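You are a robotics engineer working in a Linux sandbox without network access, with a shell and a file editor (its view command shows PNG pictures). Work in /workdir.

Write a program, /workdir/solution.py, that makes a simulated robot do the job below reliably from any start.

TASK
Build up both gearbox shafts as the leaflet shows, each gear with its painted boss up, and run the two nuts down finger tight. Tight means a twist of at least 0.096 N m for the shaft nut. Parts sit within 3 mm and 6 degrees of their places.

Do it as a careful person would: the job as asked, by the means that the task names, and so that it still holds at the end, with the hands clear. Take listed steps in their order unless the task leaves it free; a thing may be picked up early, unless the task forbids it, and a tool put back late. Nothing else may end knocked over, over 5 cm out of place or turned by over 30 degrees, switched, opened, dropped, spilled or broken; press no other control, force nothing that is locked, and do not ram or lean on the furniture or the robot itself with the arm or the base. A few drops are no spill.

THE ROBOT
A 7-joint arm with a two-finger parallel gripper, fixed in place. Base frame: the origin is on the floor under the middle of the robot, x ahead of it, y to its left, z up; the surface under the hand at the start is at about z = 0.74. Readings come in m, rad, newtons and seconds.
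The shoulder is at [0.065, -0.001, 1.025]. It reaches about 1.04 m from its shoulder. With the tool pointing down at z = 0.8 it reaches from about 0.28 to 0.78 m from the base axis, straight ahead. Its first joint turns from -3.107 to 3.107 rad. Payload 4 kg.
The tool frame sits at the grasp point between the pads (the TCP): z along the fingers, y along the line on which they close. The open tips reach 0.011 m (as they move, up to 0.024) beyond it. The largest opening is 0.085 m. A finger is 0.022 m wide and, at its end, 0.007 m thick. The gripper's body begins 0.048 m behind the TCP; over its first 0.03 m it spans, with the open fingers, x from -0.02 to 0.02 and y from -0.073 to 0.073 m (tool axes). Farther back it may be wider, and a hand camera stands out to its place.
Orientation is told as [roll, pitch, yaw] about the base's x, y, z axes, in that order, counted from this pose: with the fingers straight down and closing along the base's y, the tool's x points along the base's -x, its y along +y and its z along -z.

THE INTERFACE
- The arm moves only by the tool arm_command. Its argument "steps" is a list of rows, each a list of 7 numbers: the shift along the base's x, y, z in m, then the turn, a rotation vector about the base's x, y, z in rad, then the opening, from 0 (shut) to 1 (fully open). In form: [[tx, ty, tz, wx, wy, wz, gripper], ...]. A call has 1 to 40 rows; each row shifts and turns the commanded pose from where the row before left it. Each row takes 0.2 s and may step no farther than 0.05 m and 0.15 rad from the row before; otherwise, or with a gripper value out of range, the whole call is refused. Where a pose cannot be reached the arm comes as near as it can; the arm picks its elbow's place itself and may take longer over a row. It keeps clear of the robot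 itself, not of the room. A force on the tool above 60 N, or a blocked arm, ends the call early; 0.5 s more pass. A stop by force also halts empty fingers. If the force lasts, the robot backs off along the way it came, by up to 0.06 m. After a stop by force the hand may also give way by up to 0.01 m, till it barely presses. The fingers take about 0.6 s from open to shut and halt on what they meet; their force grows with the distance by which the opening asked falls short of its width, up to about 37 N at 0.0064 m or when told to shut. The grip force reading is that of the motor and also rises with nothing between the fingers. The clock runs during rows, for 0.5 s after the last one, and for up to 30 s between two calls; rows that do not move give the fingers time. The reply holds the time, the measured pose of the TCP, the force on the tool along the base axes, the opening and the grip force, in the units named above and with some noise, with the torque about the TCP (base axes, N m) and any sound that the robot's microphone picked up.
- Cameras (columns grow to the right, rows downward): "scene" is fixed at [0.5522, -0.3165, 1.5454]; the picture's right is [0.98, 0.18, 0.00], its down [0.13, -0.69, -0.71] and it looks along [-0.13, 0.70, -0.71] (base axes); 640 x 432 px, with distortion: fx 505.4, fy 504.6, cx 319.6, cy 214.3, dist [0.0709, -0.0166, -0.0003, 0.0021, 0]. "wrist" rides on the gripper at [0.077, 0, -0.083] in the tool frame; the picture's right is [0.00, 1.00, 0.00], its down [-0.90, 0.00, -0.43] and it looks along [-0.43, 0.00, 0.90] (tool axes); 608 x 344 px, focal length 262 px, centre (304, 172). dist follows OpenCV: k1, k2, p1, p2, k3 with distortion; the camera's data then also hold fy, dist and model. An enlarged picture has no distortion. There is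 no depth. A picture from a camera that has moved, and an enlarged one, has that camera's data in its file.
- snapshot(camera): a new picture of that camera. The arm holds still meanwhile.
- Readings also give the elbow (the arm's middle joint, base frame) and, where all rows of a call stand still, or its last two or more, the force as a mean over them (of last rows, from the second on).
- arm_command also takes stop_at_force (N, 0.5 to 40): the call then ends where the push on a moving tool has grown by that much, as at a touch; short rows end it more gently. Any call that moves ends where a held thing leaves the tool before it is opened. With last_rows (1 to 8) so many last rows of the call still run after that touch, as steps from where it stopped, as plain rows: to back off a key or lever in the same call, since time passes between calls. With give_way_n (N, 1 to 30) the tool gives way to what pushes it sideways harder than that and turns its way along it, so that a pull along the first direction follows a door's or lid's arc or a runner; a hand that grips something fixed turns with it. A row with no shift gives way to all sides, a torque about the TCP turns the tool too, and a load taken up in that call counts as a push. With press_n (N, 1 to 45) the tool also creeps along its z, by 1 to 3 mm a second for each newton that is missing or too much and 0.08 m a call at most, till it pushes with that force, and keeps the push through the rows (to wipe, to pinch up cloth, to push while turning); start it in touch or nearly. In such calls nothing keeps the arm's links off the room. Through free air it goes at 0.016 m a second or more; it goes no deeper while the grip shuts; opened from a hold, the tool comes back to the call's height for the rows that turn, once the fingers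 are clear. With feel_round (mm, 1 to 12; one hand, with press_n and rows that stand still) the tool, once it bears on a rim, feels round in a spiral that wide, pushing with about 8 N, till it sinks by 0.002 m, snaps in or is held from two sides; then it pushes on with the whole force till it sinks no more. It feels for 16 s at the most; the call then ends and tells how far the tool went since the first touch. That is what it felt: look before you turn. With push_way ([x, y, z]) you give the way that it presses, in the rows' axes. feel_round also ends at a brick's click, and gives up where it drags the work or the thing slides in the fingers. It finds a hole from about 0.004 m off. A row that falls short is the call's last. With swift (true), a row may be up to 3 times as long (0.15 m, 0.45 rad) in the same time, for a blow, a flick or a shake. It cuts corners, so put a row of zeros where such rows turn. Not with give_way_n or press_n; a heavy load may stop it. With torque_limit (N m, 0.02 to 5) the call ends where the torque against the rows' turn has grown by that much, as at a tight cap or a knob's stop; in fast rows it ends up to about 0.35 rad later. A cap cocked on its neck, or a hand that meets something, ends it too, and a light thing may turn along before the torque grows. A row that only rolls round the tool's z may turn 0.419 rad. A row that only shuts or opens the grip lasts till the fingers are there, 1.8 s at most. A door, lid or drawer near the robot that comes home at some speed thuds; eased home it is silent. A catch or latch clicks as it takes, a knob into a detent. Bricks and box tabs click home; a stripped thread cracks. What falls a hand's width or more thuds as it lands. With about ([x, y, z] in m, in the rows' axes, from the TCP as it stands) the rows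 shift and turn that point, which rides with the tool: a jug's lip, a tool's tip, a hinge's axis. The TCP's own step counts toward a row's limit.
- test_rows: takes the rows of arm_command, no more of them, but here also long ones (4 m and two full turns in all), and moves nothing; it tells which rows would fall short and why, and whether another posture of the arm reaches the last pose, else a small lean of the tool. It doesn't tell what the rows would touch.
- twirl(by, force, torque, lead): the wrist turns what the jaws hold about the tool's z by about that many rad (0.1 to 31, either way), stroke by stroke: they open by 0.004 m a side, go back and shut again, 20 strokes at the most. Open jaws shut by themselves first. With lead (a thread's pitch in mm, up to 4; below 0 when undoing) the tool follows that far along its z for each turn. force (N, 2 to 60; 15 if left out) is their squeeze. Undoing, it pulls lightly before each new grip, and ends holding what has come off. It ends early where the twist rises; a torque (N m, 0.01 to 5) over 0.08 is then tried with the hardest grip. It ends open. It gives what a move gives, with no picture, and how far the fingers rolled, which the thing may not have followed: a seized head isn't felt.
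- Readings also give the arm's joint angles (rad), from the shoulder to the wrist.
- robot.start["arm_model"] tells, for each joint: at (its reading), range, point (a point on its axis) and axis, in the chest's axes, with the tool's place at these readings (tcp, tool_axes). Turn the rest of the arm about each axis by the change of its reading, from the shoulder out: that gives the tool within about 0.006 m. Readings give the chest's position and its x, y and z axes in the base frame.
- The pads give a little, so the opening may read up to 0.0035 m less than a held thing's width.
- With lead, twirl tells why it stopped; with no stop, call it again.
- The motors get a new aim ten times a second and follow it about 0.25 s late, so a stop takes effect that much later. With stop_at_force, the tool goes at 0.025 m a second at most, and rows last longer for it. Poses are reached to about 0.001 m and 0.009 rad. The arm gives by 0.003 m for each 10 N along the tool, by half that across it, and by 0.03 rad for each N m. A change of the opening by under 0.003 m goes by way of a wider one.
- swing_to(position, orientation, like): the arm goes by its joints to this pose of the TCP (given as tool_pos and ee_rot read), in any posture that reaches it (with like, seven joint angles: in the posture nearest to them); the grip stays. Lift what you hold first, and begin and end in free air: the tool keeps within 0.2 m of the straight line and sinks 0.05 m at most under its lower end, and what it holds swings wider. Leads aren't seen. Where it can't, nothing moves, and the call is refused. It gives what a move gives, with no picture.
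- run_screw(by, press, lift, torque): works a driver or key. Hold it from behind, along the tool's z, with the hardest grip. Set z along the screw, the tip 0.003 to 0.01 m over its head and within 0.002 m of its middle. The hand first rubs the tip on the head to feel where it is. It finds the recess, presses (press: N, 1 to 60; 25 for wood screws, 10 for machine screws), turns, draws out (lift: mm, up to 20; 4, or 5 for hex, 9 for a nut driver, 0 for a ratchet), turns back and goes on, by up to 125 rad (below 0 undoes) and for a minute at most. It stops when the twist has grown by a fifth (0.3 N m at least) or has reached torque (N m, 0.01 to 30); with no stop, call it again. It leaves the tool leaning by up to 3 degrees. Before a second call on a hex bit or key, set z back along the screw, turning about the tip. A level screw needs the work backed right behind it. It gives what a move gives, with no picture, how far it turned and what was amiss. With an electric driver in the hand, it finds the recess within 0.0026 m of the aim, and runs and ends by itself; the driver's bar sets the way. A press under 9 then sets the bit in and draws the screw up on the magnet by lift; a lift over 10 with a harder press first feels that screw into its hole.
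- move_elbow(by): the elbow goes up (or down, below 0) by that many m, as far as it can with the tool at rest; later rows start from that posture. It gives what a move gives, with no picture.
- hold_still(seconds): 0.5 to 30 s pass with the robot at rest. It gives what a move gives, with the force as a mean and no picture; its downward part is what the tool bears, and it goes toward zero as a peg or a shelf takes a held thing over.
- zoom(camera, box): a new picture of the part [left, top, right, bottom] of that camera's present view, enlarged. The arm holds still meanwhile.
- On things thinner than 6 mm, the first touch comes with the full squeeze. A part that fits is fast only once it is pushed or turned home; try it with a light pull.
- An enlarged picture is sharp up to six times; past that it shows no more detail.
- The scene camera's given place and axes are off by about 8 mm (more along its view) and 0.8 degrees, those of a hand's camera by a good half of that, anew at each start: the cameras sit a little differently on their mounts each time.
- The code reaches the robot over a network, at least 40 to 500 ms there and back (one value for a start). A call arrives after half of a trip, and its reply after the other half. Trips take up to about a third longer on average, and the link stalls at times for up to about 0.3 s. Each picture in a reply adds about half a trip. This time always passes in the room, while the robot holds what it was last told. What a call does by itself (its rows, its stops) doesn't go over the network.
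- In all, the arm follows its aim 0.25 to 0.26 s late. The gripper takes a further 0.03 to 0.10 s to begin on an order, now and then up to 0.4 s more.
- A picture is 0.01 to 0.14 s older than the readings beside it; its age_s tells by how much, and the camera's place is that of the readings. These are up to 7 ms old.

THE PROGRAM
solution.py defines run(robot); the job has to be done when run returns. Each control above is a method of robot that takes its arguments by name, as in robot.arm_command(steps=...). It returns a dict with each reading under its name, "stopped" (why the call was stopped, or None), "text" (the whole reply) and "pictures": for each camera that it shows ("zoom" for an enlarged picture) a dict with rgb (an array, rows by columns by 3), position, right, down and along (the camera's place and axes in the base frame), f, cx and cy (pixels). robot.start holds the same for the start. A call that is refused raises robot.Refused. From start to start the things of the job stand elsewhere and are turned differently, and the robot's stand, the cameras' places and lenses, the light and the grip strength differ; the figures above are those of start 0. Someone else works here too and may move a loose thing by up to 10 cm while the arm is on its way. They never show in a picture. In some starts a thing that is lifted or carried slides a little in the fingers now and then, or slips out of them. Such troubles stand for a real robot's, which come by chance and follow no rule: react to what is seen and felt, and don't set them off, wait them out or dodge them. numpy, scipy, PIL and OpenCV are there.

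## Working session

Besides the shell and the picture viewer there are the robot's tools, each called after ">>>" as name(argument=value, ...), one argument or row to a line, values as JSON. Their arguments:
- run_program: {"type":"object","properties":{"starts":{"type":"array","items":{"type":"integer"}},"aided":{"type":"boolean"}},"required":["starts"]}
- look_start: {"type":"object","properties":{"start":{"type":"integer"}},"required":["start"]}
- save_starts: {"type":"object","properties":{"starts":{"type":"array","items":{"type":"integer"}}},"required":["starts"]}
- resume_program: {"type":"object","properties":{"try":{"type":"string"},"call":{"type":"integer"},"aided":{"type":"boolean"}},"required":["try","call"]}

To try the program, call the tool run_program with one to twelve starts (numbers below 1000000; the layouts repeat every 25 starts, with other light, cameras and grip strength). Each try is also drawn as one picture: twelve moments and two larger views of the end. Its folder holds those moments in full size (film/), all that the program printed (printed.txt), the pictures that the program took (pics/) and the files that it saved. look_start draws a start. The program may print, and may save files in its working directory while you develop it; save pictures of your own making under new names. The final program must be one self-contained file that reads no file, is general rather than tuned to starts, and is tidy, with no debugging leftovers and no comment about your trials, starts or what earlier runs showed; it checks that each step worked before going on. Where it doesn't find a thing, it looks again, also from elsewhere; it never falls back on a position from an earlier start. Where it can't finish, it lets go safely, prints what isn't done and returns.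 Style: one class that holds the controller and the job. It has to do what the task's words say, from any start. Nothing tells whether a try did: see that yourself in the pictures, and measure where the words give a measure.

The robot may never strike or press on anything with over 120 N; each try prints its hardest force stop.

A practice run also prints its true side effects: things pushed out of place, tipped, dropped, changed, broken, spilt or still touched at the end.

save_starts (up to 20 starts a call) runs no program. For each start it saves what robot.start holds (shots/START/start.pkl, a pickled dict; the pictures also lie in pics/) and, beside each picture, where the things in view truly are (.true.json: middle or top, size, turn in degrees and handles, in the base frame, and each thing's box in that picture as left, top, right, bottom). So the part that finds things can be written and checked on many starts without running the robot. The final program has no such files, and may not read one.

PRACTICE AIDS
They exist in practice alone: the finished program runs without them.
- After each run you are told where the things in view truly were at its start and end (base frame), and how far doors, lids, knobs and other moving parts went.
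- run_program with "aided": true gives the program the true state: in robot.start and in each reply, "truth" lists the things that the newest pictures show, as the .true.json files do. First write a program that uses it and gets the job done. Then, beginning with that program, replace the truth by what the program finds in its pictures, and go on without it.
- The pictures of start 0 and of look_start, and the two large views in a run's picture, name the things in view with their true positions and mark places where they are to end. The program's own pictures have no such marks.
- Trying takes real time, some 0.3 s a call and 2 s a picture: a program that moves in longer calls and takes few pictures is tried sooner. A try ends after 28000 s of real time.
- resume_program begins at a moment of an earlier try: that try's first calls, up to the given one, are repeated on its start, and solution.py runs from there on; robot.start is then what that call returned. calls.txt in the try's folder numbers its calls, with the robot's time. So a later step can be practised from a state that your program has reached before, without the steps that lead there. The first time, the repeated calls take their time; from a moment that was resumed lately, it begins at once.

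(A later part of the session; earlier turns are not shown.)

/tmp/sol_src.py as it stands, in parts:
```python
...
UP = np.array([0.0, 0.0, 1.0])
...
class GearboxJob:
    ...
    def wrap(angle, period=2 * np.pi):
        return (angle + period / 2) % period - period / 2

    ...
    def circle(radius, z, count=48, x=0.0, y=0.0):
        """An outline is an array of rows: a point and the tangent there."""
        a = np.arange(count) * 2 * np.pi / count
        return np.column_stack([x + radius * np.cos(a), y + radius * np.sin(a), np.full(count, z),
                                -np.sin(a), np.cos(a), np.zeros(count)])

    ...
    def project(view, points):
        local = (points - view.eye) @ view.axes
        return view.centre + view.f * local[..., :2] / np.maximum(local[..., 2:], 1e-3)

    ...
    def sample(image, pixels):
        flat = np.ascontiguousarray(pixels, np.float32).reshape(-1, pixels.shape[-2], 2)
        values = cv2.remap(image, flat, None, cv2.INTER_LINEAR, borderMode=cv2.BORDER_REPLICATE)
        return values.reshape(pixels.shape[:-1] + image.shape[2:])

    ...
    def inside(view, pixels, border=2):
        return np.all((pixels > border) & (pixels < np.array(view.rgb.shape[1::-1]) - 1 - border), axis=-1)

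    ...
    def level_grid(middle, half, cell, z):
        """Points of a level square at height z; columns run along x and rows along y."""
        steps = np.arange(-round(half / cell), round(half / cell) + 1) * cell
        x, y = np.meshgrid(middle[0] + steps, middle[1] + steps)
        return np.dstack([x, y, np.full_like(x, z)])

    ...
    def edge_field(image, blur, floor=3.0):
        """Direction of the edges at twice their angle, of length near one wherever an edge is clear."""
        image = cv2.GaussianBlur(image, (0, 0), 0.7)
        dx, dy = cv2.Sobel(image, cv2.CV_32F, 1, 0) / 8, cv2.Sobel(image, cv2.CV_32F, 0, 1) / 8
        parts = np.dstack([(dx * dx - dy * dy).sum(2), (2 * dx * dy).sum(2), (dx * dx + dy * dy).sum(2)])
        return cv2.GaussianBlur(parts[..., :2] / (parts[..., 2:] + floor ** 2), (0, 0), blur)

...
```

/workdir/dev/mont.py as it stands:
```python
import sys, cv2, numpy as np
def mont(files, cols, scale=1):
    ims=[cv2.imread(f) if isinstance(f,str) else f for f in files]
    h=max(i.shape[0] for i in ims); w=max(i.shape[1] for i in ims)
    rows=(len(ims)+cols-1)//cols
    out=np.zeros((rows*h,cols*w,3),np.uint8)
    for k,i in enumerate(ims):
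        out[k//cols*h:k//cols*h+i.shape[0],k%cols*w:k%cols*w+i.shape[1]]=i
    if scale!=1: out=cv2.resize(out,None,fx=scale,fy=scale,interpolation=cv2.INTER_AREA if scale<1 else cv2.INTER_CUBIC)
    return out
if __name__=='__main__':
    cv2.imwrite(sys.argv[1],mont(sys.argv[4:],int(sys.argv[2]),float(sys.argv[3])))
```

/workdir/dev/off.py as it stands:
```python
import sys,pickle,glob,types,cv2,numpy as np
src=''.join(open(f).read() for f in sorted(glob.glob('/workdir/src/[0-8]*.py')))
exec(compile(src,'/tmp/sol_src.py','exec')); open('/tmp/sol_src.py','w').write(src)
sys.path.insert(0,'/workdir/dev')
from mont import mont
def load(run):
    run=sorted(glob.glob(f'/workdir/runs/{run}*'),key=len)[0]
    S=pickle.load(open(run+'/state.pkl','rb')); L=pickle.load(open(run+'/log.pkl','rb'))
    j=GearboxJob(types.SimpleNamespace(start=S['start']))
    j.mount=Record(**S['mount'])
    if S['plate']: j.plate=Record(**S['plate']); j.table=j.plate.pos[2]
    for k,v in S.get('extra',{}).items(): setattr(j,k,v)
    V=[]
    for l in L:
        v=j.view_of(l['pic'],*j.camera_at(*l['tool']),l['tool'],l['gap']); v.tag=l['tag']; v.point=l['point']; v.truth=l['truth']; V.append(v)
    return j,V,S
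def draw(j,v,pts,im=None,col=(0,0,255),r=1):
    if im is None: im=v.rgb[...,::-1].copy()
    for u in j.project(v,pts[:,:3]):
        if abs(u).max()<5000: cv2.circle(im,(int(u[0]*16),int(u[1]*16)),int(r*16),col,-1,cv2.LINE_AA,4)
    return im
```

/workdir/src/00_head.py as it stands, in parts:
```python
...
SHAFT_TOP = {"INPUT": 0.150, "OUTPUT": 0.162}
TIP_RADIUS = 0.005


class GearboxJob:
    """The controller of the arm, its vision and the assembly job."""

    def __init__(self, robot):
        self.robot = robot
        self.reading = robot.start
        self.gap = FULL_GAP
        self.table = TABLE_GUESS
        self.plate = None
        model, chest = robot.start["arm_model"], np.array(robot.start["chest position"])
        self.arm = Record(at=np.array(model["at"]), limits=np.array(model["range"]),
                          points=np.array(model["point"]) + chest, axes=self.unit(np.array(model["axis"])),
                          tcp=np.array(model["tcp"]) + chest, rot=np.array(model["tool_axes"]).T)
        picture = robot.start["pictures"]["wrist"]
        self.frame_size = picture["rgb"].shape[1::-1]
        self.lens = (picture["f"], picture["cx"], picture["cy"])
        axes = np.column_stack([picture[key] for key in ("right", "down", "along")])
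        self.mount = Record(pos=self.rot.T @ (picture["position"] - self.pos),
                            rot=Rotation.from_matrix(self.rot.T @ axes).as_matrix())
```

View /workdir/dev/m.png

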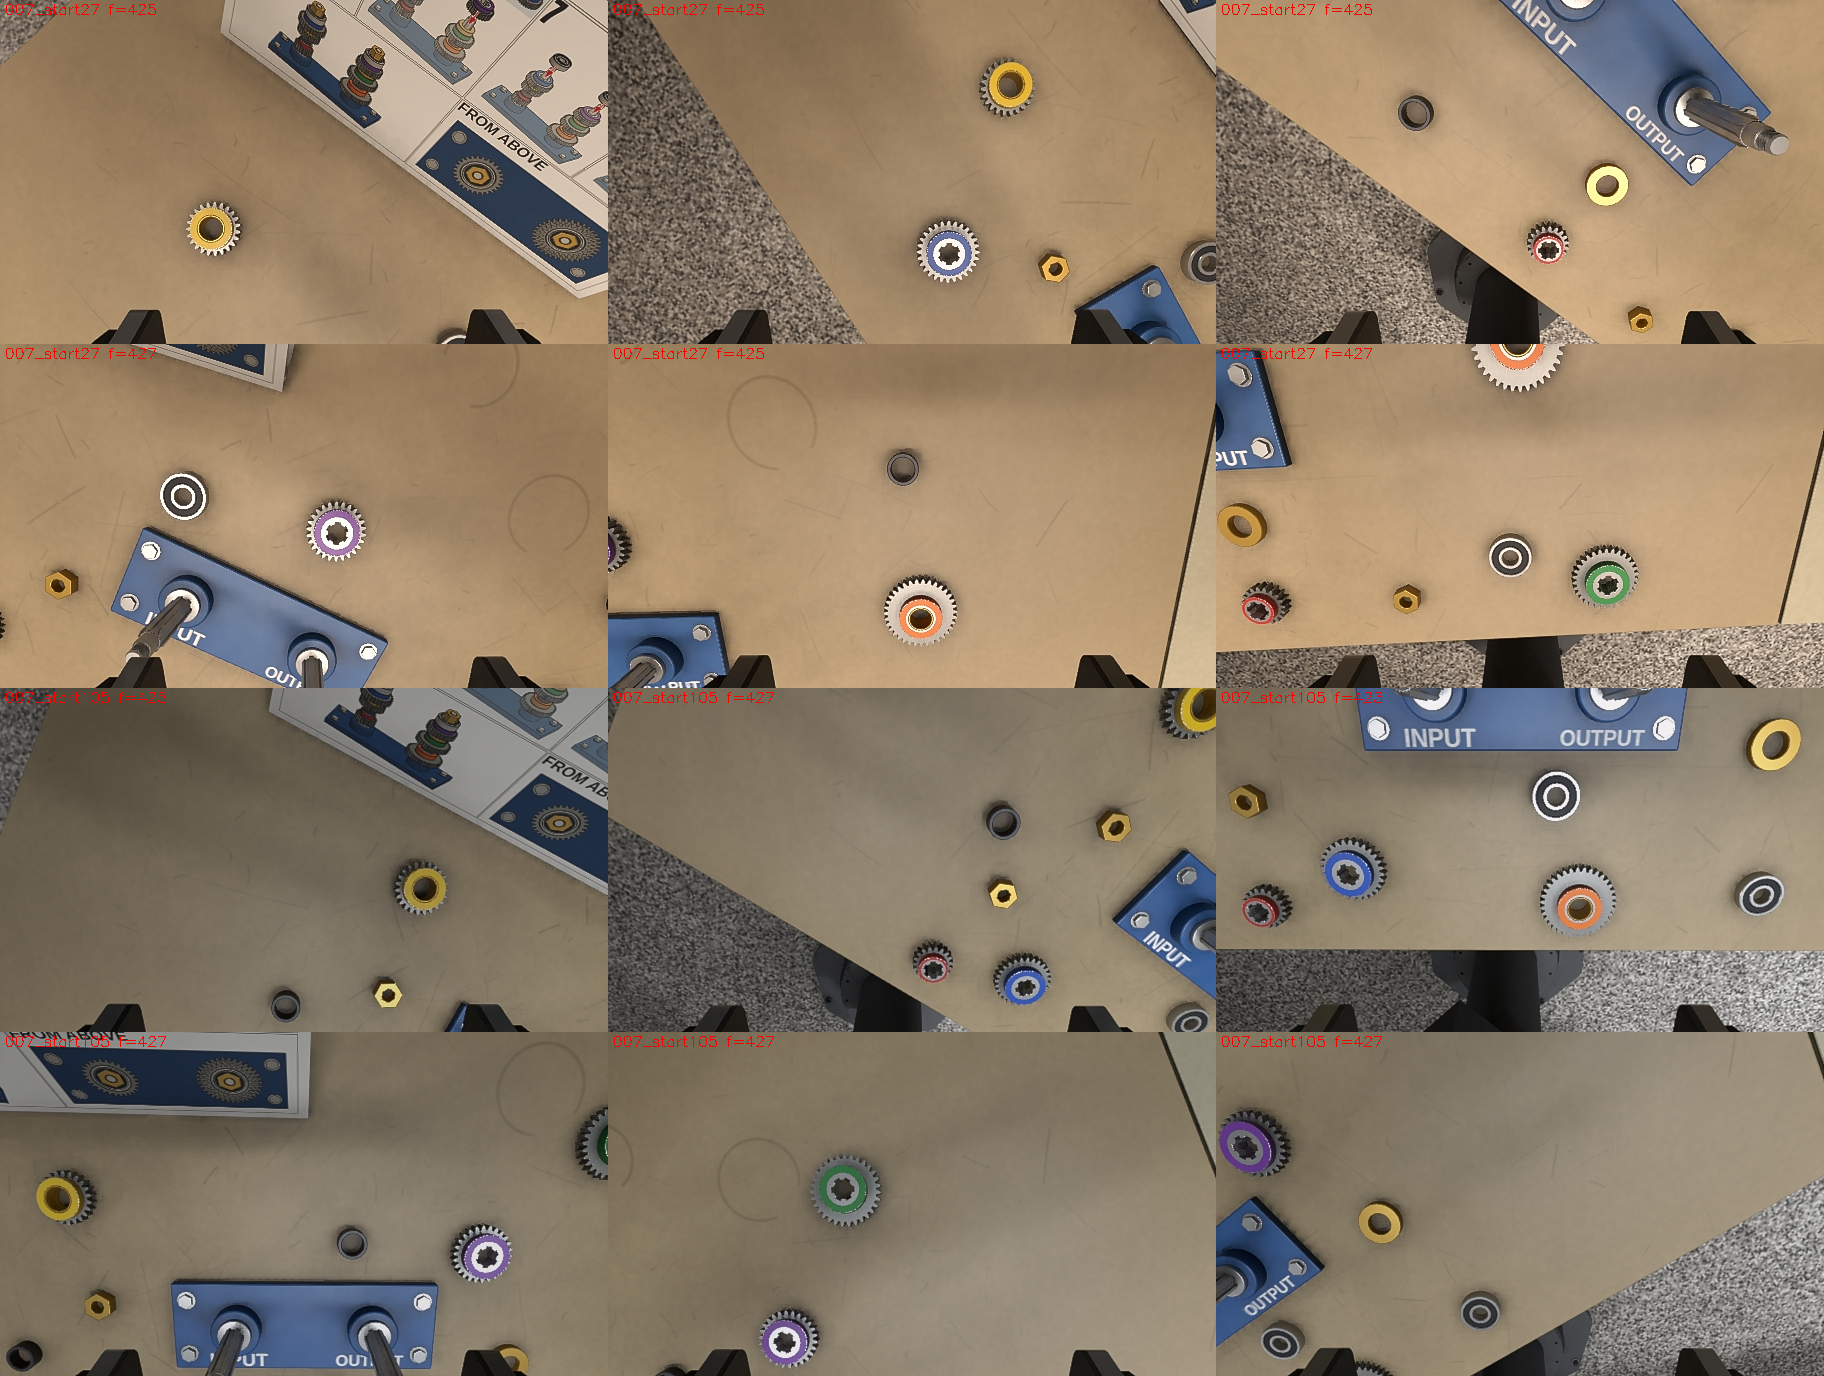

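```bash
cd /workdir/dev && cat > t1.py <<'E'
from off import *
import glob,os,collections
K={'red marked gear':(24,20.5,14,12.8,14.6),'yellow marked gear':(22,24.5,12,13.5,18.2),'blue marked gear':(22,29.5,12,15.5,20),'orange marked gear':(24,36.5,12,15.5,20),'green marked gear':(24,32.5,12,15.5,20),'purple marked gear':(22,27.5,12,15.5,20),
'sealed bearing':(13,21,0,13,16),'black spacer sleeve':(16,14,0,11.5,13),'bronze thrust ring':(10,20,0,12,19),'shaft nut':(14,13,0,8,11)}
R=collections.defaultdict(list)
a=np.arange(256)*2*np.pi/256; ring=np.c_[np.cos(a),np.sin(a),0*a]
for r in sorted(glob.glob('/workdir/runs/007_*')):
    j,V,S=load(os.path.basename(r))
    for v in [v for v in V if v.tag=='scan']:
        for t in S['start']['truth']:
            k=[k for k in K if t['name'].startswith(k)][0]
            h,rad,th,r0,r1=np.array(K[k])/1000
            c=np.array([*t['centre'][:2],j.table])
            px=j.project(v,c+UP*h+ring*(rad+.012))
            if not j.inside(v,px,4).all() or px[:,1].max()>305: continue
            col=np.median(j.sample(v.smooth,j.project(v,c+UP*h+ring*(r0+r1)/2)[None])[0],0)
            tab=np.median(j.sample(v.smooth,px[None])[0],0)
            n=0;m=0
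            if th:
                s=j.sample(v.smooth,j.project(v,c+UP*th+ring*(rad-.002))[None])[0].mean(1)
                F=np.abs(np.fft.rfft(s-s.mean()))/256; n=10+F[10:60].argmax(); m=F[n]/s.std()
            hsv=cv2.cvtColor(col[None,None].astype(np.float32)/255,cv2.COLOR_RGB2HSV)[0,0]
            w=col/tab*np.array([1,.87,.68]); hw=cv2.cvtColor(w[None,None].astype(np.float32),cv2.COLOR_RGB2HSV)[0,0]
            hs=hsv.copy()
            if hs[0]>330: hs[0]-=360
            if hw[0]>330: hw[0]-=360
            R[k].append([n,m,*hs,*hw])
for k,x in R.items():
    x=np.array(x); print(k,len(x),collections.Counter(x[:,0].astype(int)).most_common(3))
    print('   min',x.min(0).round(2)[1:]); print('   med',np.median(x,0).round(2)[1:]); print('   max',x.max(0).round(2)[1:])
print([t['name'] for t in S['start']['truth']])
E
python3 - <<'E'
import numpy as np
np.set_printoptions(suppress=True)
exec(open('t1.py').read())
E
```

```text
yellow marked gear 14 [(np.int64(23), 13), (np.int64(22), 1)]
   min [ 0.28 38.68  0.57  0.65 43.35  0.59  1.37]
   med [ 0.41 45.52  0.66  0.89 44.88  0.66  1.46]
   max [ 0.6  49.56  0.76  0.95 46.47  0.76  1.52]
black spacer sleeve 25 [(np.int64(0), 25)]
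   min [  0.   -28.11   0.01   0.18  11.87   0.07   0.37]
   med [ 0.   29.25  0.08  0.36 26.42  0.1   0.56]
   max [  0.   229.03   0.25   0.44  31.87   0.13   0.7 ]
shaft nut 26 [(np.int64(0), 26)]
   min [ 0.   37.15  0.21  0.54 36.01  0.24  1.  ]
   med [ 0.   42.5   0.56  0.9  40.49  0.59  1.34]
   max [ 0.   59.87  0.66  1.   71.33  0.71  1.72]
red marked gear 12 [(np.int64(19), 10), (np.int64(18), 2)]
   min [ 0.28 -0.15  0.22  0.55  3.46  0.26  0.97]
   med [0.41 6.06 0.44 0.69 6.21 0.42 1.08]
   max [ 0.56 12.21  0.6   0.86 11.08  0.56  1.25]
blue marked gear 10 [(np.int64(28), 9), (np.int64(27), 1)]
   min [  0.45 223.4    0.35   0.6  223.53   0.37   1.04]
   med [  0.61 225.62   0.48   0.69 225.83   0.48   1.12]
   max [  0.65 230.44   0.67   0.77 227.87   0.64   1.2 ]
sealed bearing 25 [(np.int64(0), 25)]
   min [  0.    12.72   0.02   0.16 -23.59   0.01   0.31]
   med [ 0.   33.78  0.06  0.25 25.23  0.06  0.37]
   max [  0.   276.65   0.24   0.32 315.7    0.12   0.47]
orange marked gear 10 [(np.int64(35), 7), (np.int64(34), 3)]
   min [ 0.45 18.26  0.53  0.88 19.07  0.55  1.32]
   med [ 0.55 21.81  0.63  0.91 21.45  0.63  1.37]
   max [ 0.62 23.61  0.78  0.99 23.08  0.77  1.41]
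bronze thrust ring 13 [(np.int64(0), 13)]
   min [ 0.   34.37  0.2   0.56 38.72  0.3   0.97]
   med [ 0.   44.59  0.51  0.96 45.63  0.57  1.43]
   max [ 0.   60.03  0.72  1.   63.35  0.65  1.62]
purple marked gear 11 [(np.int64(26), 9), (np.int64(25), 2)]
   min [  0.45 267.34   0.3    0.58 276.84   0.24   0.93]
   med [  0.51 279.58   0.39   0.66 285.79   0.34   1.01]
   max [  0.63 310.74   0.54   0.77 292.74   0.56   1.03]
green marked gear 9 [(np.int64(31), 8), (np.int64(30), 1)]
   min [  0.44 114.64   0.3    0.4  116.05   0.3    0.83]
   med [  0.56 126.18   0.45   0.56 124.84   0.47   0.86]
   max [  0.66 134.17   0.55   0.64 130.12   0.55   0.95]
['red marked gear', 'black spacer sleeve', 'yellow marked gear', 'blue marked gear', 'sealed bearing', 'orange marked gear', 'black spacer sleeve', 'green marked gear', 'bronze thrust ring', 'purple marked gear', 'sealed bearing', 'shaft nut', 'shaft nut']
```

```bash
cd /workdir && python3 - <<'E'
import re
s=open('src/00_head.py').read()
s=s.replace('''TIP_RADIUS = 0.005
''','''TIP_RADIUS = 0.005

# The parts. grip: the radius at which the fingers hold it; shoulder: the height of a gear's teeth;
# rims: the circles that show on its top; face: the band of that top whose colour tells it.
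KINDS = {kind.name: kind for kind in (
    Record(name="red gear", height=0.024, radius=0.0205, grip=0.0152, shoulder=0.014, teeth=19, splined=True,
           rims=(0.01236, 0.0150), face=(0.0130, 0.0144), hue=(-20, 18)),
    Record(name="orange gear", height=0.024, radius=0.0365, grip=0.0212, shoulder=0.012, teeth=35, splined=False,
           rims=(0.0110, 0.01455, 0.0210), face=(0.0155, 0.0200), hue=(10, 34)),
    Record(name="yellow gear", height=0.022, radius=0.0245, grip=0.0192, shoulder=0.012, teeth=23, splined=False,
           rims=(0.0110, 0.0190), face=(0.0135, 0.0182), hue=(30, 65)),
    Record(name="green gear", height=0.024, radius=0.0325, grip=0.0212, shoulder=0.012, teeth=31, splined=True,
           rims=(0.01455, 0.0210), face=(0.0155, 0.0200), hue=(85, 170)),
    Record(name="blue gear", height=0.022, radius=0.0295, grip=0.0212, shoulder=0.012, teeth=28, splined=True,
           rims=(0.01455, 0.0210), face=(0.0155, 0.0200), hue=(195, 248)),
    Record(name="purple gear", height=0.022, radius=0.0275, grip=0.0212, shoulder=0.012, teeth=26, splined=True,
           rims=(0.01455, 0.0210), face=(0.0155, 0.0200), hue=(248, 335)),
    Record(name="sleeve", height=0.016, radius=0.014, grip=0.014, shoulder=0.0, teeth=0, splined=False,
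           rims=(0.0106, 0.0139), face=(0.0116, 0.0129), hue=None),
    Record(name="thrust ring", height=0.010, radius=0.020, grip=0.020, shoulder=0.0, teeth=0, splined=False,
           rims=(0.0107, 0.0199), face=(0.0120, 0.0188), hue=(25, 80)),
    Record(name="bearing", height=0.013, radius=0.021, grip=0.021, shoulder=0.0, teeth=0, splined=False,
           rims=(0.0079, 0.0115, 0.0175, 0.0208), face=(0.0130, 0.0160), hue=None),
    Record(name="nut", height=0.014, radius=0.0139, grip=0.012, shoulder=0.0, teeth=0, splined=False,
           rims=(0.0065, 0.0126), face=(0.0080, 0.0110), hue=(25, 80)))}
''')
open('src/00_head.py','w').write(s)
E
cat > src/50_parts.py <<'E'
    # ------------------------------------------------------------------ finding the parts

    def ring_colours(self, view, centre, radii, count=180):
        """The picture's colours on level circles round a point: radius by angle by colour."""
        ring = self.circle(1.0, 0.0, count)[:, :3]
        return self.sample(view.smooth, self.project(view, centre + np.asarray(radii)[:, None, None] * ring))

    @staticmethod
    def lobes(shade, count):
        """The direction of one of so many dark lobes in shades round a circle, and how clear they are."""
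        wave = (shade.mean() - shade) @ np.exp(2j * np.pi * count * np.arange(len(shade)) / len(shade)) / len(shade)
        return np.angle(wave) / count, abs(wave) / (shade.std() + 1e-6)

    def rim_peaks(self, view, rims, middle, half, z):
        """Points at height z round which the picture has edges on the given circles, best first."""
        cell = max(0.0005, np.linalg.norm(middle - view.eye) / view.f)
        grid = self.level_grid(middle, half, cell, z)
        pixels = self.project(view, grid)
        field = self.edge_field(self.sample(view.smooth, pixels), 0.5) * self.inside(view, pixels)[..., None]
        x, y, _ = np.moveaxis(self.level_grid((0, 0), max(rims) + 0.003, cell, 0), 2, 0)
        bands = [np.exp(-((np.hypot(x, y) - rim) / max(0.0006, 0.7 * cell)) ** 2) for rim in rims]
        pattern = sum(band / band.sum() for band in bands) / len(rims) * np.exp(2j * np.arctan2(y, x))
        score = cv2.filter2D(field[..., 0], -1, pattern.real) + cv2.filter2D(field[..., 1], -1, pattern.imag)
        width = 2 * round(0.01 / cell) + 1
        peaks = np.argwhere((score > 0.3) & (score == cv2.dilate(score, np.ones((width, width), np.uint8))))
        return sorted(((score[r, c], grid[r, c]) for r, c in peaks), key=lambda peak: -peak[0])

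    def features(self, view, kind, top):
        foot = top - UP * kind.height
        face = self.ring_colours(view, top, np.linspace(*kind.face, 3)).reshape(-1, 3)
        hsv = cv2.cvtColor(np.median(face, axis=0)[None, None] / 255, cv2.COLOR_RGB2HSV)[0, 0]
        around = self.ring_colours(view, foot + UP * kind.height / 2, kind.radius + np.array([0.008, 0.012])).reshape(-1, 3)
        table = np.median(around, axis=0)
        th = cv2.cvtColor(table[None, None] / 255, cv2.COLOR_RGB2HSV)[0, 0]
        teeth = {}
        for k in KINDS.values():
            if k.teeth:
                shade = self.ring_colours(view, top - UP * (k.height - k.shoulder), [k.radius - 0.0022], 256)[0].mean(1)
                teeth[k.name] = self.lobes(shade, k.teeth)[1]
        even = np.median(np.linalg.norm(face - np.median(face, axis=0), axis=1)) / np.linalg.norm(table)
        teven = np.median(np.linalg.norm(around - table, axis=1)) / np.linalg.norm(table)
        return [self.wrap(hsv[0] - 160, 360) + 160, hsv[1], hsv[2] / th[2], even, th[0], th[1], teven, teeth.get(kind.name, teeth['yellow gear']), np.linalg.norm(np.median(face, axis=0) - table) / np.linalg.norm(table)]

E
cd dev && cat > t2.py <<'E'
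from off import *
import glob,os,collections,time
np.set_printoptions(suppress=True,linewidth=200)
def kname(n): return {'black spacer sleeve':'sleeve','sealed bearing':'bearing','bronze thrust ring':'thrust ring','shaft nut':'nut'}.get(n,n.replace(' marked',''))
R=collections.defaultdict(list)
for r in sorted(glob.glob('/workdir/runs/007_*')):
    j,V,S=load(os.path.basename(r))
    t0=time.time()
    for vi,v in enumerate(V):
        if v.tag!='scan': continue
        for k in KINDS.values():
            T=[np.array([*t['centre'][:2],j.table+k.height]) for t in S['start']['truth'] if kname(t['name'])==k.name]
            hit=set()
            for sc,p in j.rim_peaks(v,k.rims,v.point,0.35,j.table+k.height):
                px=j.project(v,j.circle(k.radius+.003,0,16)[:,:3]+p)
                if not j.inside(v,px).all(): continue
                d=[np.linalg.norm(p-t) for t in T]
                ok=min(d)<0.005
                if ok: hit.add(int(np.argmin(d)))
                other=min(S['start']['truth'],key=lambda t:np.linalg.norm(np.array(t['centre'][:2])-p[:2]))
                on=kname(other['name']) if np.linalg.norm(np.array(other['centre'][:2])-p[:2])<0.02 else '-'
                R[k.name].append((ok,on,os.path.basename(r),vi,[sc,*j.features(v,k,p),min(d)*1000]))
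            for i,t in enumerate(T):
                px=j.project(v,j.circle(k.radius+.005,0,16)[:,:3]+t)
                if i not in hit and j.inside(v,px).all(): print('missed',r[-9:],vi,k.name,j.project(v,t).round())
    print(time.time()-t0)
pickle.dump(dict(R),open('/tmp/R.pkl','wb'))
E
python3 t2.py; cat > t3.py <<'E'
import pickle,numpy as np,collections
np.set_printoptions(suppress=True,linewidth=200)
R=pickle.load(open('/tmp/R.pkl','rb'))
print('score hue sat relv even thue tsat teven teeth cdiff dist')
for k,x in R.items():
    T=np.array([a[4] for a in x if a[0]]); print(k,len(T),'false',collections.Counter(a[1] for a in x if not a[0]))
    print('   min',T.min(0).round(2)); print('   med',np.median(T,0).round(2)); print('   max',T.max(0).round(2))
E
python3 t3.py
```

```text
7.250874042510986
6.676061391830444
6.507123947143555
6.547390937805176
6.648857355117798
6.699686050415039
missed 7_start59 21 sleeve [135. 305.]
6.876478910446167
6.532513380050659
6.743878126144409
6.440528631210327
score hue sat relv even thue tsat teven teeth cdiff dist
red gear 16 false Counter({'-': 288, 'bearing': 33, 'nut': 32, 'sleeve': 30, 'yellow gear': 18, 'blue gear': 17, 'purple gear': 16, 'thrust ring': 15, 'orange gear': 13, 'green gear': 13, 'red gear': 1})
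   min [ 0.62 -0.38  0.21  1.01  0.04 30.56  0.24  0.02  0.25  0.11  0.28]
   med [ 0.83  7.27  0.42  1.09  0.05 37.4   0.32  0.03  0.35  0.19  0.64]
   max [ 0.9  11.97  0.59  1.32  0.12 40.91  0.45  0.05  0.55  0.32  1.89]
orange gear 13 false Counter({'-': 99, 'sleeve': 29, 'bearing': 29, 'nut': 28, 'yellow gear': 16, 'blue gear': 15, 'red gear': 13, 'purple gear': 13, 'thrust ring': 13, 'green gear': 11})
   min [ 0.96 17.86  0.43  1.26  0.06 31.36  0.21  0.02  0.39  0.22  0.38]
   med [ 0.97 20.17  0.56  1.35  0.07 37.08  0.32  0.04  0.58  0.26  0.74]
   max [ 0.97 24.07  0.73  1.43  0.09 40.94  0.41  0.06  0.64  0.34  1.58]
yellow gear 18 false Counter({'-': 138, 'bearing': 33, 'nut': 31, 'sleeve': 29, 'blue gear': 17, 'red gear': 16, 'purple gear': 16, 'thrust ring': 15, 'orange gear': 13, 'green gear': 12})
   min [ 0.74 38.34  0.55  1.35  0.04 29.88  0.24  0.02  0.2   0.32  0.03]
   med [ 0.92 45.18  0.65  1.45  0.05 37.08  0.31  0.04  0.36  0.39  0.68]
   max [ 0.97 49.02  0.77  1.48  0.07 41.95  0.42  0.05  0.59  0.44  1.92]
green gear 12 false Counter({'-': 115, 'bearing': 31, 'nut': 29, 'sleeve': 29, 'yellow gear': 17, 'red gear': 17, 'blue gear': 15, 'thrust ring': 15, 'orange gear': 13, 'purple gear': 13})
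   min [  0.91 106.78   0.24   0.76   0.05  30.66   0.24   0.02   0.44   0.16   0.36]
   med [  0.94 122.15   0.37   0.92   0.06  36.84   0.32   0.04   0.56   0.3    0.7 ]
   max [  0.95 135.36   0.47   1.01   0.11  41.16   0.45   0.07   0.65   0.39   1.68]
blue gear 17 false Counter({'-': 120, 'bearing': 33, 'nut': 29, 'sleeve': 29, 'yellow gear': 17, 'red gear': 17, 'thrust ring': 15, 'orange gear': 13, 'purple gear': 13, 'green gear': 12})
   min [  0.67 223.57   0.29   0.92   0.04  31.     0.23   0.03   0.15   0.33   0.27]
   med [  0.94 225.81   0.43   1.16   0.07  38.1    0.31   0.04   0.48   0.4    0.55]
   max [  0.95 235.11   0.61   1.24   0.11  41.48   0.45   0.07   0.64   0.49   1.34]
purple gear 15 false Counter({'-': 125, 'bearing': 33, 'nut': 30, 'sleeve': 29, 'yellow gear': 18, 'blue gear': 17, 'red gear': 17, 'thrust ring': 15, 'orange gear': 13, 'green gear': 12})
   min [  0.37 265.92   0.26   0.9    0.03  31.1    0.21   0.02   0.01   0.23   0.15]
   med [  0.86 279.29   0.35   1.02   0.04  37.05   0.31   0.03   0.43   0.28   0.59]
   max [  0.93 315.69   0.49   1.2    0.27  41.75   0.4    0.37   0.65   0.36   1.88]
sleeve 33 false Counter({'-': 422, 'nut': 35, 'bearing': 34, 'yellow gear': 18, 'blue gear': 18, 'thrust ring': 18, 'red gear': 17, 'purple gear': 17, 'orange gear': 14, 'green gear': 14, 'sleeve': 2})
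   min [ 0.77 -7.82  0.01  0.39  0.02 30.66  0.19  0.02  0.    0.24  0.08]
   med [ 0.81 28.02  0.1   0.51  0.04 37.14  0.32  0.02  0.01  0.45  0.81]
   max [  0.84 234.44   0.26   0.73   0.09  41.3    0.45   0.05   0.03   0.58   1.74]
thrust ring 15 false Counter({'-': 155, 'nut': 33, 'bearing': 33, 'sleeve': 32, 'yellow gear': 18, 'blue gear': 18, 'red gear': 17, 'purple gear': 17, 'orange gear': 13, 'green gear': 13})
   min [ 0.92 34.12  0.21  0.96  0.03 30.83  0.22  0.01  0.    0.19  0.13]
   med [ 0.97 42.78  0.5   1.39  0.07 37.27  0.3   0.02  0.01  0.43  0.66]
   max [ 0.98 57.68  0.7   1.54  0.11 40.63  0.46  0.05  0.05  0.51  2.08]
bearing 33 false Counter({'-': 140, 'sleeve': 33, 'nut': 31, 'yellow gear': 18, 'blue gear': 18, 'red gear': 17, 'purple gear': 16, 'thrust ring': 15, 'orange gear': 13, 'green gear': 13})
   min [ 0.91 17.73  0.02  0.32  0.01 29.93  0.18  0.01  0.    0.47  0.22]
   med [ 0.97 37.81  0.08  0.39  0.02 37.51  0.31  0.03  0.01  0.57  0.89]
   max [  0.99 290.97   0.26   0.49   0.04  41.53   0.42   0.12   0.01   0.65   2.16]
nut 33 false Counter({'-': 547, 'sleeve': 34, 'bearing': 34, 'red gear': 26, 'yellow gear': 18, 'blue gear': 18, 'thrust ring': 17, 'purple gear': 17, 'orange gear': 14, 'green gear': 14, 'nut': 3})
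   min [ 0.82 35.27  0.22  0.94  0.02 30.95  0.22  0.01  0.01  0.17  0.05]
   med [ 0.89 42.51  0.56  1.3   0.04 36.98  0.29  0.02  0.02  0.26  0.65]
   max [ 0.92 59.17  0.67  1.77  0.06 41.58  0.44  0.09  0.06  0.7   1.55]
```

```bash
cd /workdir/dev && cat > t3.py <<'E'
from off import *
np.set_printoptions(suppress=True,linewidth=200)
R=pickle.load(open('/tmp/R.pkl','rb'))
print('score hue sat relv even thue tsat teven teeth cdiff dist')
for k,x in R.items():
    K=KINDS[k]
    for ok,on,r,vi,f in x:
        sc,hue,sat,relv,even,thue,tsat,teven,teeth,cd,d=f
        g=sc>0.5 and (K.hue[0]<hue<K.hue[1] and sat>0.15 and relv>0.6 if K.hue else relv<0.85) and teven<0.15 and 15<thue<60 and (teeth>0.13)==bool(K.teeth) and cd>0.08
        if g!=ok: print(k,'TRUE lost' if ok else 'false',on,r[-9:],vi,np.array(f).round(2))
E
python3 t3.py | awk '{print}' | sort -k1,1 -s | head -120
```

```text
bearing false sleeve _start105 17 [  0.61  41.77   0.13   0.59   0.15  38.45   0.21   0.01   0.01   0.39 322.91]
bearing false sleeve _start105 18 [  0.59  32.75   0.18   0.56   0.19  37.72   0.22   0.01   0.01   0.43 323.18]
bearing false sleeve _start105 20 [  0.61  41.65   0.11   0.67   0.1   37.44   0.19   0.02   0.01   0.3  170.21]
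bearing false sleeve _start111 17 [  0.62  35.73   0.26   0.59   0.14  38.     0.32   0.02   0.02   0.39 127.05]
bearing false sleeve _start111 20 [  0.63  39.95   0.18   0.67   0.09  37.4    0.29   0.01   0.01   0.29 195.12]
bearing false sleeve _start111 20 [  0.51  33.99   0.26   0.31   0.16  36.96   0.37   0.03   0.01   0.68 129.94]
bearing false sleeve _start131 19 [  0.66  28.2    0.17   0.48   0.16  33.83   0.27   0.02   0.02   0.5  245.18]
bearing false sleeve _start131 20 [  0.62  33.39   0.23   0.59   0.16  34.5    0.26   0.01   0.     0.41 136.47]
bearing false sleeve _start131 21 [  0.63  29.04   0.16   0.46   0.2   34.42   0.3    0.02   0.01   0.52 131.81]
bearing false sleeve 7_start27 19 [  0.71  27.2    0.21   0.57   0.15  32.62   0.36   0.02   0.03   0.39 244.95]
bearing false sleeve 7_start27 21 [  0.65  30.59   0.28   0.66   0.1   32.77   0.34   0.01   0.01   0.32 328.11]
bearing false sleeve 7_start33 18 [  0.65  43.29   0.24   0.55   0.14  40.76   0.3    0.01   0.     0.43 199.76]
bearing false sleeve 7_start33 19 [ 0.66 42.98  0.21  0.61  0.15 40.43  0.31  0.04  0.03  0.36 93.77]
bearing false sleeve 7_start53 17 [  0.6   31.26   0.25   0.64   0.13  33.47   0.3    0.02   0.01   0.35 155.98]
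bearing false sleeve 7_start53 18 [  0.54  30.55   0.3    0.46   0.22  34.6    0.34   0.01   0.01   0.54 193.22]
bearing false sleeve 7_start53 19 [  0.64  28.53   0.21   0.44   0.21  34.58   0.34   0.03   0.01   0.53 199.91]
bearing false sleeve 7_start53 20 [  0.53  31.74   0.3    0.29   0.15  33.84   0.36   0.02   0.     0.7  157.96]
bearing false sleeve 7_start59 18 [  0.58  29.29   0.38   0.51   0.21  31.1    0.43   0.02   0.     0.48 147.36]
bearing false sleeve 7_start59 18 [  0.54  28.4    0.39   0.33   0.18  31.55   0.44   0.04   0.01   0.66 265.92]
bearing false sleeve 7_start59 19 [  0.57  30.96   0.43   0.51   0.18  31.25   0.44   0.02   0.     0.49 144.76]
bearing false - 7_start59 19 [  0.55 218.5    0.36   0.79   0.02  28.53   0.4    0.13   0.02   0.4  214.67]
bearing false sleeve 7_start59 20 [  0.6   27.4    0.35   0.44   0.19  30.78   0.45   0.02   0.     0.54 152.22]
bearing false sleeve 7_start59 21 [  0.65  30.92   0.35   0.55   0.16  31.34   0.44   0.04   0.     0.43 270.47]
bearing false - 7_start59 21 [  0.51 219.42   0.28   0.76   0.05  25.28   0.37   0.14   0.01   0.35 225.79]
bearing false sleeve 07_start7 19 [  0.58  40.56   0.16   0.57   0.23  40.46   0.23   0.03   0.01   0.41 322.86]
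bearing false sleeve 07_start7 20 [  0.64  42.03   0.13   0.66   0.12  40.66   0.23   0.01   0.02   0.32 205.2 ]
bearing false sleeve 07_start7 22 [  0.61  40.73   0.14   0.4    0.2   40.93   0.26   0.03   0.     0.58 323.33]
bearing false sleeve 7_start79 18 [  0.53  36.26   0.24   0.44   0.23  37.4    0.31   0.01   0.01   0.55 273.49]
bearing false sleeve 7_start79 19 [  0.62  34.58   0.21   0.4    0.19  37.4    0.32   0.04   0.     0.58 278.53]
bearing false sleeve 7_start79 20 [  0.57  39.95   0.19   0.51   0.24  37.06   0.28   0.01   0.     0.47 310.95]
bearing false sleeve 7_start79 22 [  0.56  37.25   0.18   0.34   0.17  38.21   0.34   0.04   0.01   0.63 303.  ]
bearing false sleeve 7_start85 18 [  0.69  35.35   0.18   0.61   0.12  38.6    0.29   0.03   0.02   0.36 221.31]
bearing false nut 7_start85 19 [  0.66  39.7    0.34   0.85   0.1   37.07   0.28   0.01   0.04   0.17 254.43]
bearing false sleeve 7_start85 21 [  0.62  40.86   0.22   0.66   0.13  37.76   0.29   0.01   0.02   0.32 290.48]
nut false thrust ring _start105 19 [  0.61  43.26   0.46   1.03   0.52  40.62   0.26   0.07   0.01   0.13 410.  ]
nut false thrust ring _start105 22 [  0.56  37.58   0.44   0.93   0.47  40.73   0.29   0.06   0.01   0.16 420.23]
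nut false red gear _start111 19 [  0.67  25.16   0.18   0.67   0.26  35.95   0.35   0.08   0.01   0.3  345.98]
nut false thrust ring _start111 21 [  0.65  37.5    0.43   0.83   0.15  37.4    0.33   0.06   0.01   0.21 288.6 ]
nut false thrust ring _start111 22 [  0.62  38.14   0.48   0.72   0.13  35.5    0.34   0.05   0.03   0.32 285.88]
nut false thrust ring _start131 21 [  0.62  35.05   0.44   0.75   0.1   32.28   0.29   0.07   0.02   0.31 549.24]
nut false orange gear _start131 22 [  0.68  26.21   0.29   0.61   0.22  24.85   0.22   0.12   0.01   0.41 359.56]
nut false - 7_start27 17 [  0.53  30.93   0.26   0.78   0.26  31.33   0.18   0.02   0.01   0.25 322.19]
nut false red gear 7_start27 19 [  0.71  27.54   0.15   0.82   0.36  33.02   0.35   0.07   0.01   0.14 137.54]
nut false thrust ring 7_start27 19 [  0.59  50.07   0.36   1.15   0.36  32.47   0.34   0.05   0.01   0.2  171.27]
nut false thrust ring 7_start27 22 [  0.57  33.92   0.54   0.79   0.28  31.28   0.42   0.06   0.02   0.26 161.8 ]
nut false thrust ring 7_start33 19 [ 0.63 40.89  0.4   0.82  0.2  42.43  0.32  0.06  0.01  0.21 53.01]
nut false yellow gear 7_start33 19 [  0.63  37.75   0.67   0.72   0.14  44.82   0.35   0.14   0.08   0.42 307.48]
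nut false thrust ring 7_start53 21 [  0.67  33.47   0.35   0.85   0.18  33.32   0.31   0.08   0.     0.16 317.52]
nut false bearing 7_start59 18 [  0.94  27.31   0.21   1.06   0.16  30.52   0.4    0.13   0.01   0.19 336.62]
nut false red gear 7_start59 19 [  0.8   27.55   0.22   1.02   0.44  30.68   0.41   0.07   0.03   0.17 232.81]
nut false bearing 7_start59 20 [ 0.92 32.57  0.18  1.02  0.14 31.43  0.39  0.09  0.    0.18 71.91]
nut false red gear 7_start59 20 [  0.74  26.99   0.26   0.75   0.26  29.97   0.44   0.08   0.01   0.21 244.78]
nut false thrust ring 7_start59 21 [  0.62  34.36   0.59   0.85   0.32  33.32   0.47   0.07   0.     0.2  171.38]
nut false thrust ring 7_start59 22 [  0.64  33.43   0.55   0.86   0.28  30.27   0.44   0.06   0.     0.18 172.97]
nut false thrust ring 7_start59 23 [  0.61  31.94   0.63   0.8    0.21  28.66   0.49   0.07   0.03   0.25 173.19]
nut false yellow gear 07_start7 20 [  0.63  47.26   0.69   0.65   0.18  50.05   0.28   0.14   0.13   0.47 192.66]
nut false thrust ring 7_start79 21 [  0.59  40.92   0.37   0.92   0.23  35.99   0.27   0.05   0.01   0.13 285.32]
nut false thrust ring 7_start79 22 [  0.6   42.94   0.43   0.75   0.19  37.82   0.33   0.06   0.02   0.28 287.16]
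nut false thrust ring 7_start85 21 [  0.59  36.21   0.46   0.91   0.38  40.69   0.34   0.07   0.01   0.16 382.19]
nut false thrust ring 7_start85 22 [  0.65  33.08   0.32   0.79   0.16  37.52   0.3    0.05   0.02   0.23 382.63]
purple gear TRUE lost purple gear 07_start7 21 [  0.8  265.92   0.26   1.16   0.06  41.75   0.21   0.03   0.01   0.24   1.88]
purple gear TRUE lost purple gear 7_start79 18 [  0.37 280.82   0.41   0.95   0.27  35.29   0.32   0.37   0.1    0.3    0.73]
score hue sat relv even thue tsat teven teeth cdiff dist
sleeve false sleeve _start105 20 [ 0.63 35.18  0.21  0.38  0.13 36.79  0.27  0.04  0.01  0.61 13.5 ]
sleeve false bearing _start105 22 [  0.84 220.64   0.08   0.46   0.07  39.07   0.22   0.1    0.01   0.52 312.91]
sleeve false bearing _start111 17 [  0.89  35.72   0.09   0.51   0.08  37.88   0.29   0.13   0.     0.44 126.37]
sleeve false bearing _start111 22 [  0.9   37.33   0.1    0.45   0.1   38.86   0.33   0.08   0.     0.51 194.8 ]
sleeve false bearing _start131 21 [  0.83 300.99   0.03   0.41   0.04  34.41   0.26   0.08   0.01   0.55 135.13]
sleeve false bearing _start131 22 [  0.88 325.79   0.03   0.49   0.11  36.36   0.27   0.11   0.01   0.46 248.9 ]
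sleeve false bearing 7_start27 20 [  0.83  25.3    0.16   0.46   0.04  32.89   0.35   0.07   0.     0.5  246.15]
sleeve false bearing 7_start27 22 [  0.83  19.48   0.13   0.45   0.05  32.21   0.32   0.1    0.01   0.51 321.39]
sleeve false bearing 7_start33 19 [ 0.9  54.79  0.07  0.52  0.13 39.67  0.31  0.11  0.    0.43 92.63]
sleeve false bearing 7_start33 20 [  0.91  75.77   0.02   0.61   0.15  40.15   0.28   0.14   0.     0.33 307.57]
sleeve false bearing 7_start33 21 [  0.92  65.12   0.05   0.54   0.17  40.27   0.32   0.12   0.01   0.41 308.33]
sleeve false bearing 7_start33 22 [  0.85  56.37   0.07   0.44   0.06  42.74   0.3    0.1    0.     0.51 308.21]
sleeve false nut 7_start33 22 [  0.5   37.5    0.53   0.59   0.16  40.48   0.34   0.03   0.01   0.47 144.29]
sleeve false bearing 7_start53 17 [  0.89  24.29   0.1    0.55   0.15  32.8    0.31   0.11   0.01   0.4  155.33]
sleeve false bearing 7_start53 18 [  0.91  23.53   0.07   0.59   0.13  31.74   0.27   0.1    0.01   0.36 155.61]
sleeve false nut 7_start53 18 [  0.7   37.25   0.59   0.83   0.12  34.6    0.33   0.06   0.01   0.29 103.79]
sleeve false nut 7_start53 19 [  0.63  36.3    0.59   0.83   0.07  34.49   0.35   0.07   0.03   0.28 103.93]
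sleeve false bearing 7_start59 18 [  0.9   26.03   0.25   0.57   0.14  30.71   0.39   0.14   0.01   0.39 148.71]
sleeve false bearing 7_start59 19 [  0.9   26.47   0.24   0.61   0.17  30.     0.4    0.12   0.     0.35 150.29]
sleeve false bearing 7_start59 20 [  0.89  26.73   0.23   0.51   0.11  31.19   0.39   0.08   0.01   0.46 305.32]
sleeve false sleeve 7_start59 21 [ 0.5  27.12  0.37  0.5   0.24 31.09  0.44  0.04  0.01  0.49 13.31]
sleeve false nut 7_start59 23 [  0.67  32.81   0.63   0.85   0.24  31.8    0.45   0.05   0.     0.24 267.2 ]
sleeve false bearing 07_start7 19 [  0.85 185.17   0.03   0.45   0.05  41.96   0.25   0.1    0.01   0.51 289.88]
sleeve false bearing 07_start7 20 [  0.81 213.41   0.05   0.43   0.03  41.15   0.24   0.1    0.01   0.54 207.03]
sleeve false bearing 07_start7 21 [  0.82 203.47   0.04   0.4    0.05  41.04   0.25   0.12   0.01   0.56 205.93]
sleeve false bearing 7_start79 17 [  0.9   28.84   0.05   0.64   0.18  35.56   0.25   0.11   0.     0.31 280.69]
sleeve false bearing 7_start79 22 [  0.88  24.09   0.03   0.5    0.11  37.03   0.27   0.09   0.     0.45 303.65]
sleeve false bearing 7_start85 17 [  0.82  38.03   0.06   0.5    0.04  39.71   0.27   0.14   0.01   0.45 222.51]
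sleeve false bearing 7_start85 18 [  0.8   38.62   0.04   0.4    0.04  38.53   0.3    0.13   0.     0.55 219.07]
sleeve false nut 7_start85 19 [  0.78  41.02   0.35   0.84   0.36  37.19   0.28   0.01   0.06   0.18 347.61]
sleeve false nut 7_start85 19 [  0.75  36.5    0.51   0.82   0.32  38.48   0.33   0.03   0.01   0.27 212.17]
sleeve false bearing 7_start85 20 [  0.78  25.3    0.04   0.43   0.04  39.08   0.31   0.14   0.01   0.52 222.52]
sleeve false bearing 7_start85 22 [  0.8   35.58   0.04   0.46   0.04  38.     0.24   0.08   0.     0.5  287.25]
thrust ring false nut _start105 17 [  0.57  38.55   0.24   0.93   0.14  38.52   0.21   0.02   0.08   0.09 417.7 ]
thrust ring false nut _start105 18 [  0.53  42.41   0.36   0.91   0.18  38.92   0.25   0.02   0.03   0.14 417.44]
thrust ring false nut _start105 20 [  0.55  45.36   0.42   0.9    0.13  38.17   0.26   0.02   0.06   0.17 415.6 ]
thrust ring false sleeve _start111 17 [  0.61  36.55   0.19   0.65   0.21  38.05   0.32   0.02   0.03   0.31 574.08]
thrust ring false nut _start111 19 [  0.57  41.54   0.43   0.92   0.1   36.94   0.31   0.01   0.06   0.13 287.33]
thrust ring false sleeve _start111 20 [  0.63  38.18   0.15   0.73   0.11  37.22   0.29   0.02   0.03   0.23 279.74]
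thrust ring false nut _start131 19 [  0.6   39.8    0.37   0.95   0.09  33.69   0.26   0.02   0.02   0.1  549.99]
thrust ring false nut _start131 19 [  0.51  38.39   0.41   0.92   0.14  33.55   0.31   0.03   0.03   0.13 679.56]
thrust ring false nut 7_start27 18 [  0.59  36.87   0.46   0.95   0.1   33.3    0.36   0.03   0.02   0.1  254.88]
thrust ring false sleeve 7_start27 19 [  0.68  29.96   0.32   0.75   0.18  32.5    0.35   0.03   0.01   0.25 184.  ]
thrust ring false nut 7_start27 19 [  0.54  39.09   0.57   0.92   0.13  32.83   0.37   0.02   0.03   0.19 163.24]
thrust ring false nut 7_start27 20 [  0.57  38.77   0.53   0.9    0.12  33.49   0.38   0.01   0.02   0.17 256.14]
thrust ring false nut 7_start27 22 [  0.59  34.89   0.49   0.89   0.1   32.92   0.37   0.02   0.     0.17 163.96]
thrust ring false sleeve 7_start33 18 [  0.61  43.77   0.18   0.61   0.23  40.97   0.3    0.01   0.01   0.36 409.59]
thrust ring false sleeve 7_start33 19 [  0.65  39.43   0.26   0.74   0.18  40.31   0.31   0.04   0.01   0.25 131.18]
thrust ring false nut 7_start33 22 [ 0.58 45.1   0.44  0.92  0.13 40.7   0.33  0.01  0.07  0.12 77.38]
thrust ring false sleeve 7_start53 17 [  0.6   30.78   0.16   0.7    0.14  33.67   0.3    0.02   0.     0.26 637.62]
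thrust ring false bearing 7_start59 18 [  0.92  27.2    0.23   0.62   0.24  30.33   0.42   0.03   0.01   0.33 540.35]
thrust ring false bearing 7_start59 19 [  0.95  28.6    0.2    0.79   0.41  29.98   0.41   0.03   0.01   0.16 538.35]
thrust ring false sleeve 7_start59 21 [  0.62  25.93   0.38   0.66   0.19  31.39   0.44   0.02   0.01   0.33 294.74]
thrust ring false orange gear 7_start59 22 [  0.92  25.05   0.43   1.06   0.09  28.69   0.23   0.06   0.01   0.13 273.82]
thrust ring false nut 7_start59 23 [  0.51  35.86   0.58   0.94   0.15  31.32   0.44   0.06   0.01   0.14 168.26]
thrust ring false nut 07_start7 19 [  0.62  42.91   0.33   0.96   0.08  40.87   0.24   0.02   0.01   0.09 451.31]
thrust ring false nut 07_start7 20 [ 0.58 46.11  0.37  0.93  0.13 41.03  0.26  0.01  0.01  0.12 84.51]
```

```bash
cd /workdir/dev && cat leaf.py; cat > t1.py <<'E'
from off import *
import glob,os
ims=[]
for r in sorted(glob.glob('/workdir/runs/007_*'))[:9]:
    j,V,S=load(os.path.basename(r)+'')
    L=[v for v in V if v.tag=='leaf']
    im=L[0].rgb[...,::-1].copy(); cv2.putText(im,os.path.basename(r),(4,14),0,0.5,(0,0,255),1)
    ims.append(im)
cv2.imwrite('m.png',mont(ims,3,1))
E
python3 t1.py
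```

```text
from off import *
from scipy.optimize import least_squares
j,V,S=load('005_start1')
v=V[11]
o=lambda x,y:np.array([x,y])/1.6-0.5
def corners(x):
    px,py,yaw,w,h,lean=x
    R=j.turn(UP*yaw); up=np.array([0,np.sin(lean),np.cos(lean)])*h
    return np.array([[w/2,0,0],[-w/2,0,0],[-w/2,0,0]+up,[w/2,0,0]+up])@R.T+[px,py,0.741]
def res(x):
    c=j.project(v,corners(x))
    def dl(a,b,p): d=j.unit(b-a); return d[0]*(p-a)[1]-d[1]*(p-a)[0]
    return np.r_[c[0]-o(307,231),c[2]-o(890,208),c[3]-o(436,489),dl(c[0],c[1],o(583,0)),dl(c[1],c[2],o(665,0))]
r=least_squares(res,[*j.on_plate(-.15,.3,0)[:2],-0.6,0.37,0.27,0.35]); print(r.x,r.fun.round(1))
print((corners(r.x)-j.plate.pos)@j.plate.rot)
```

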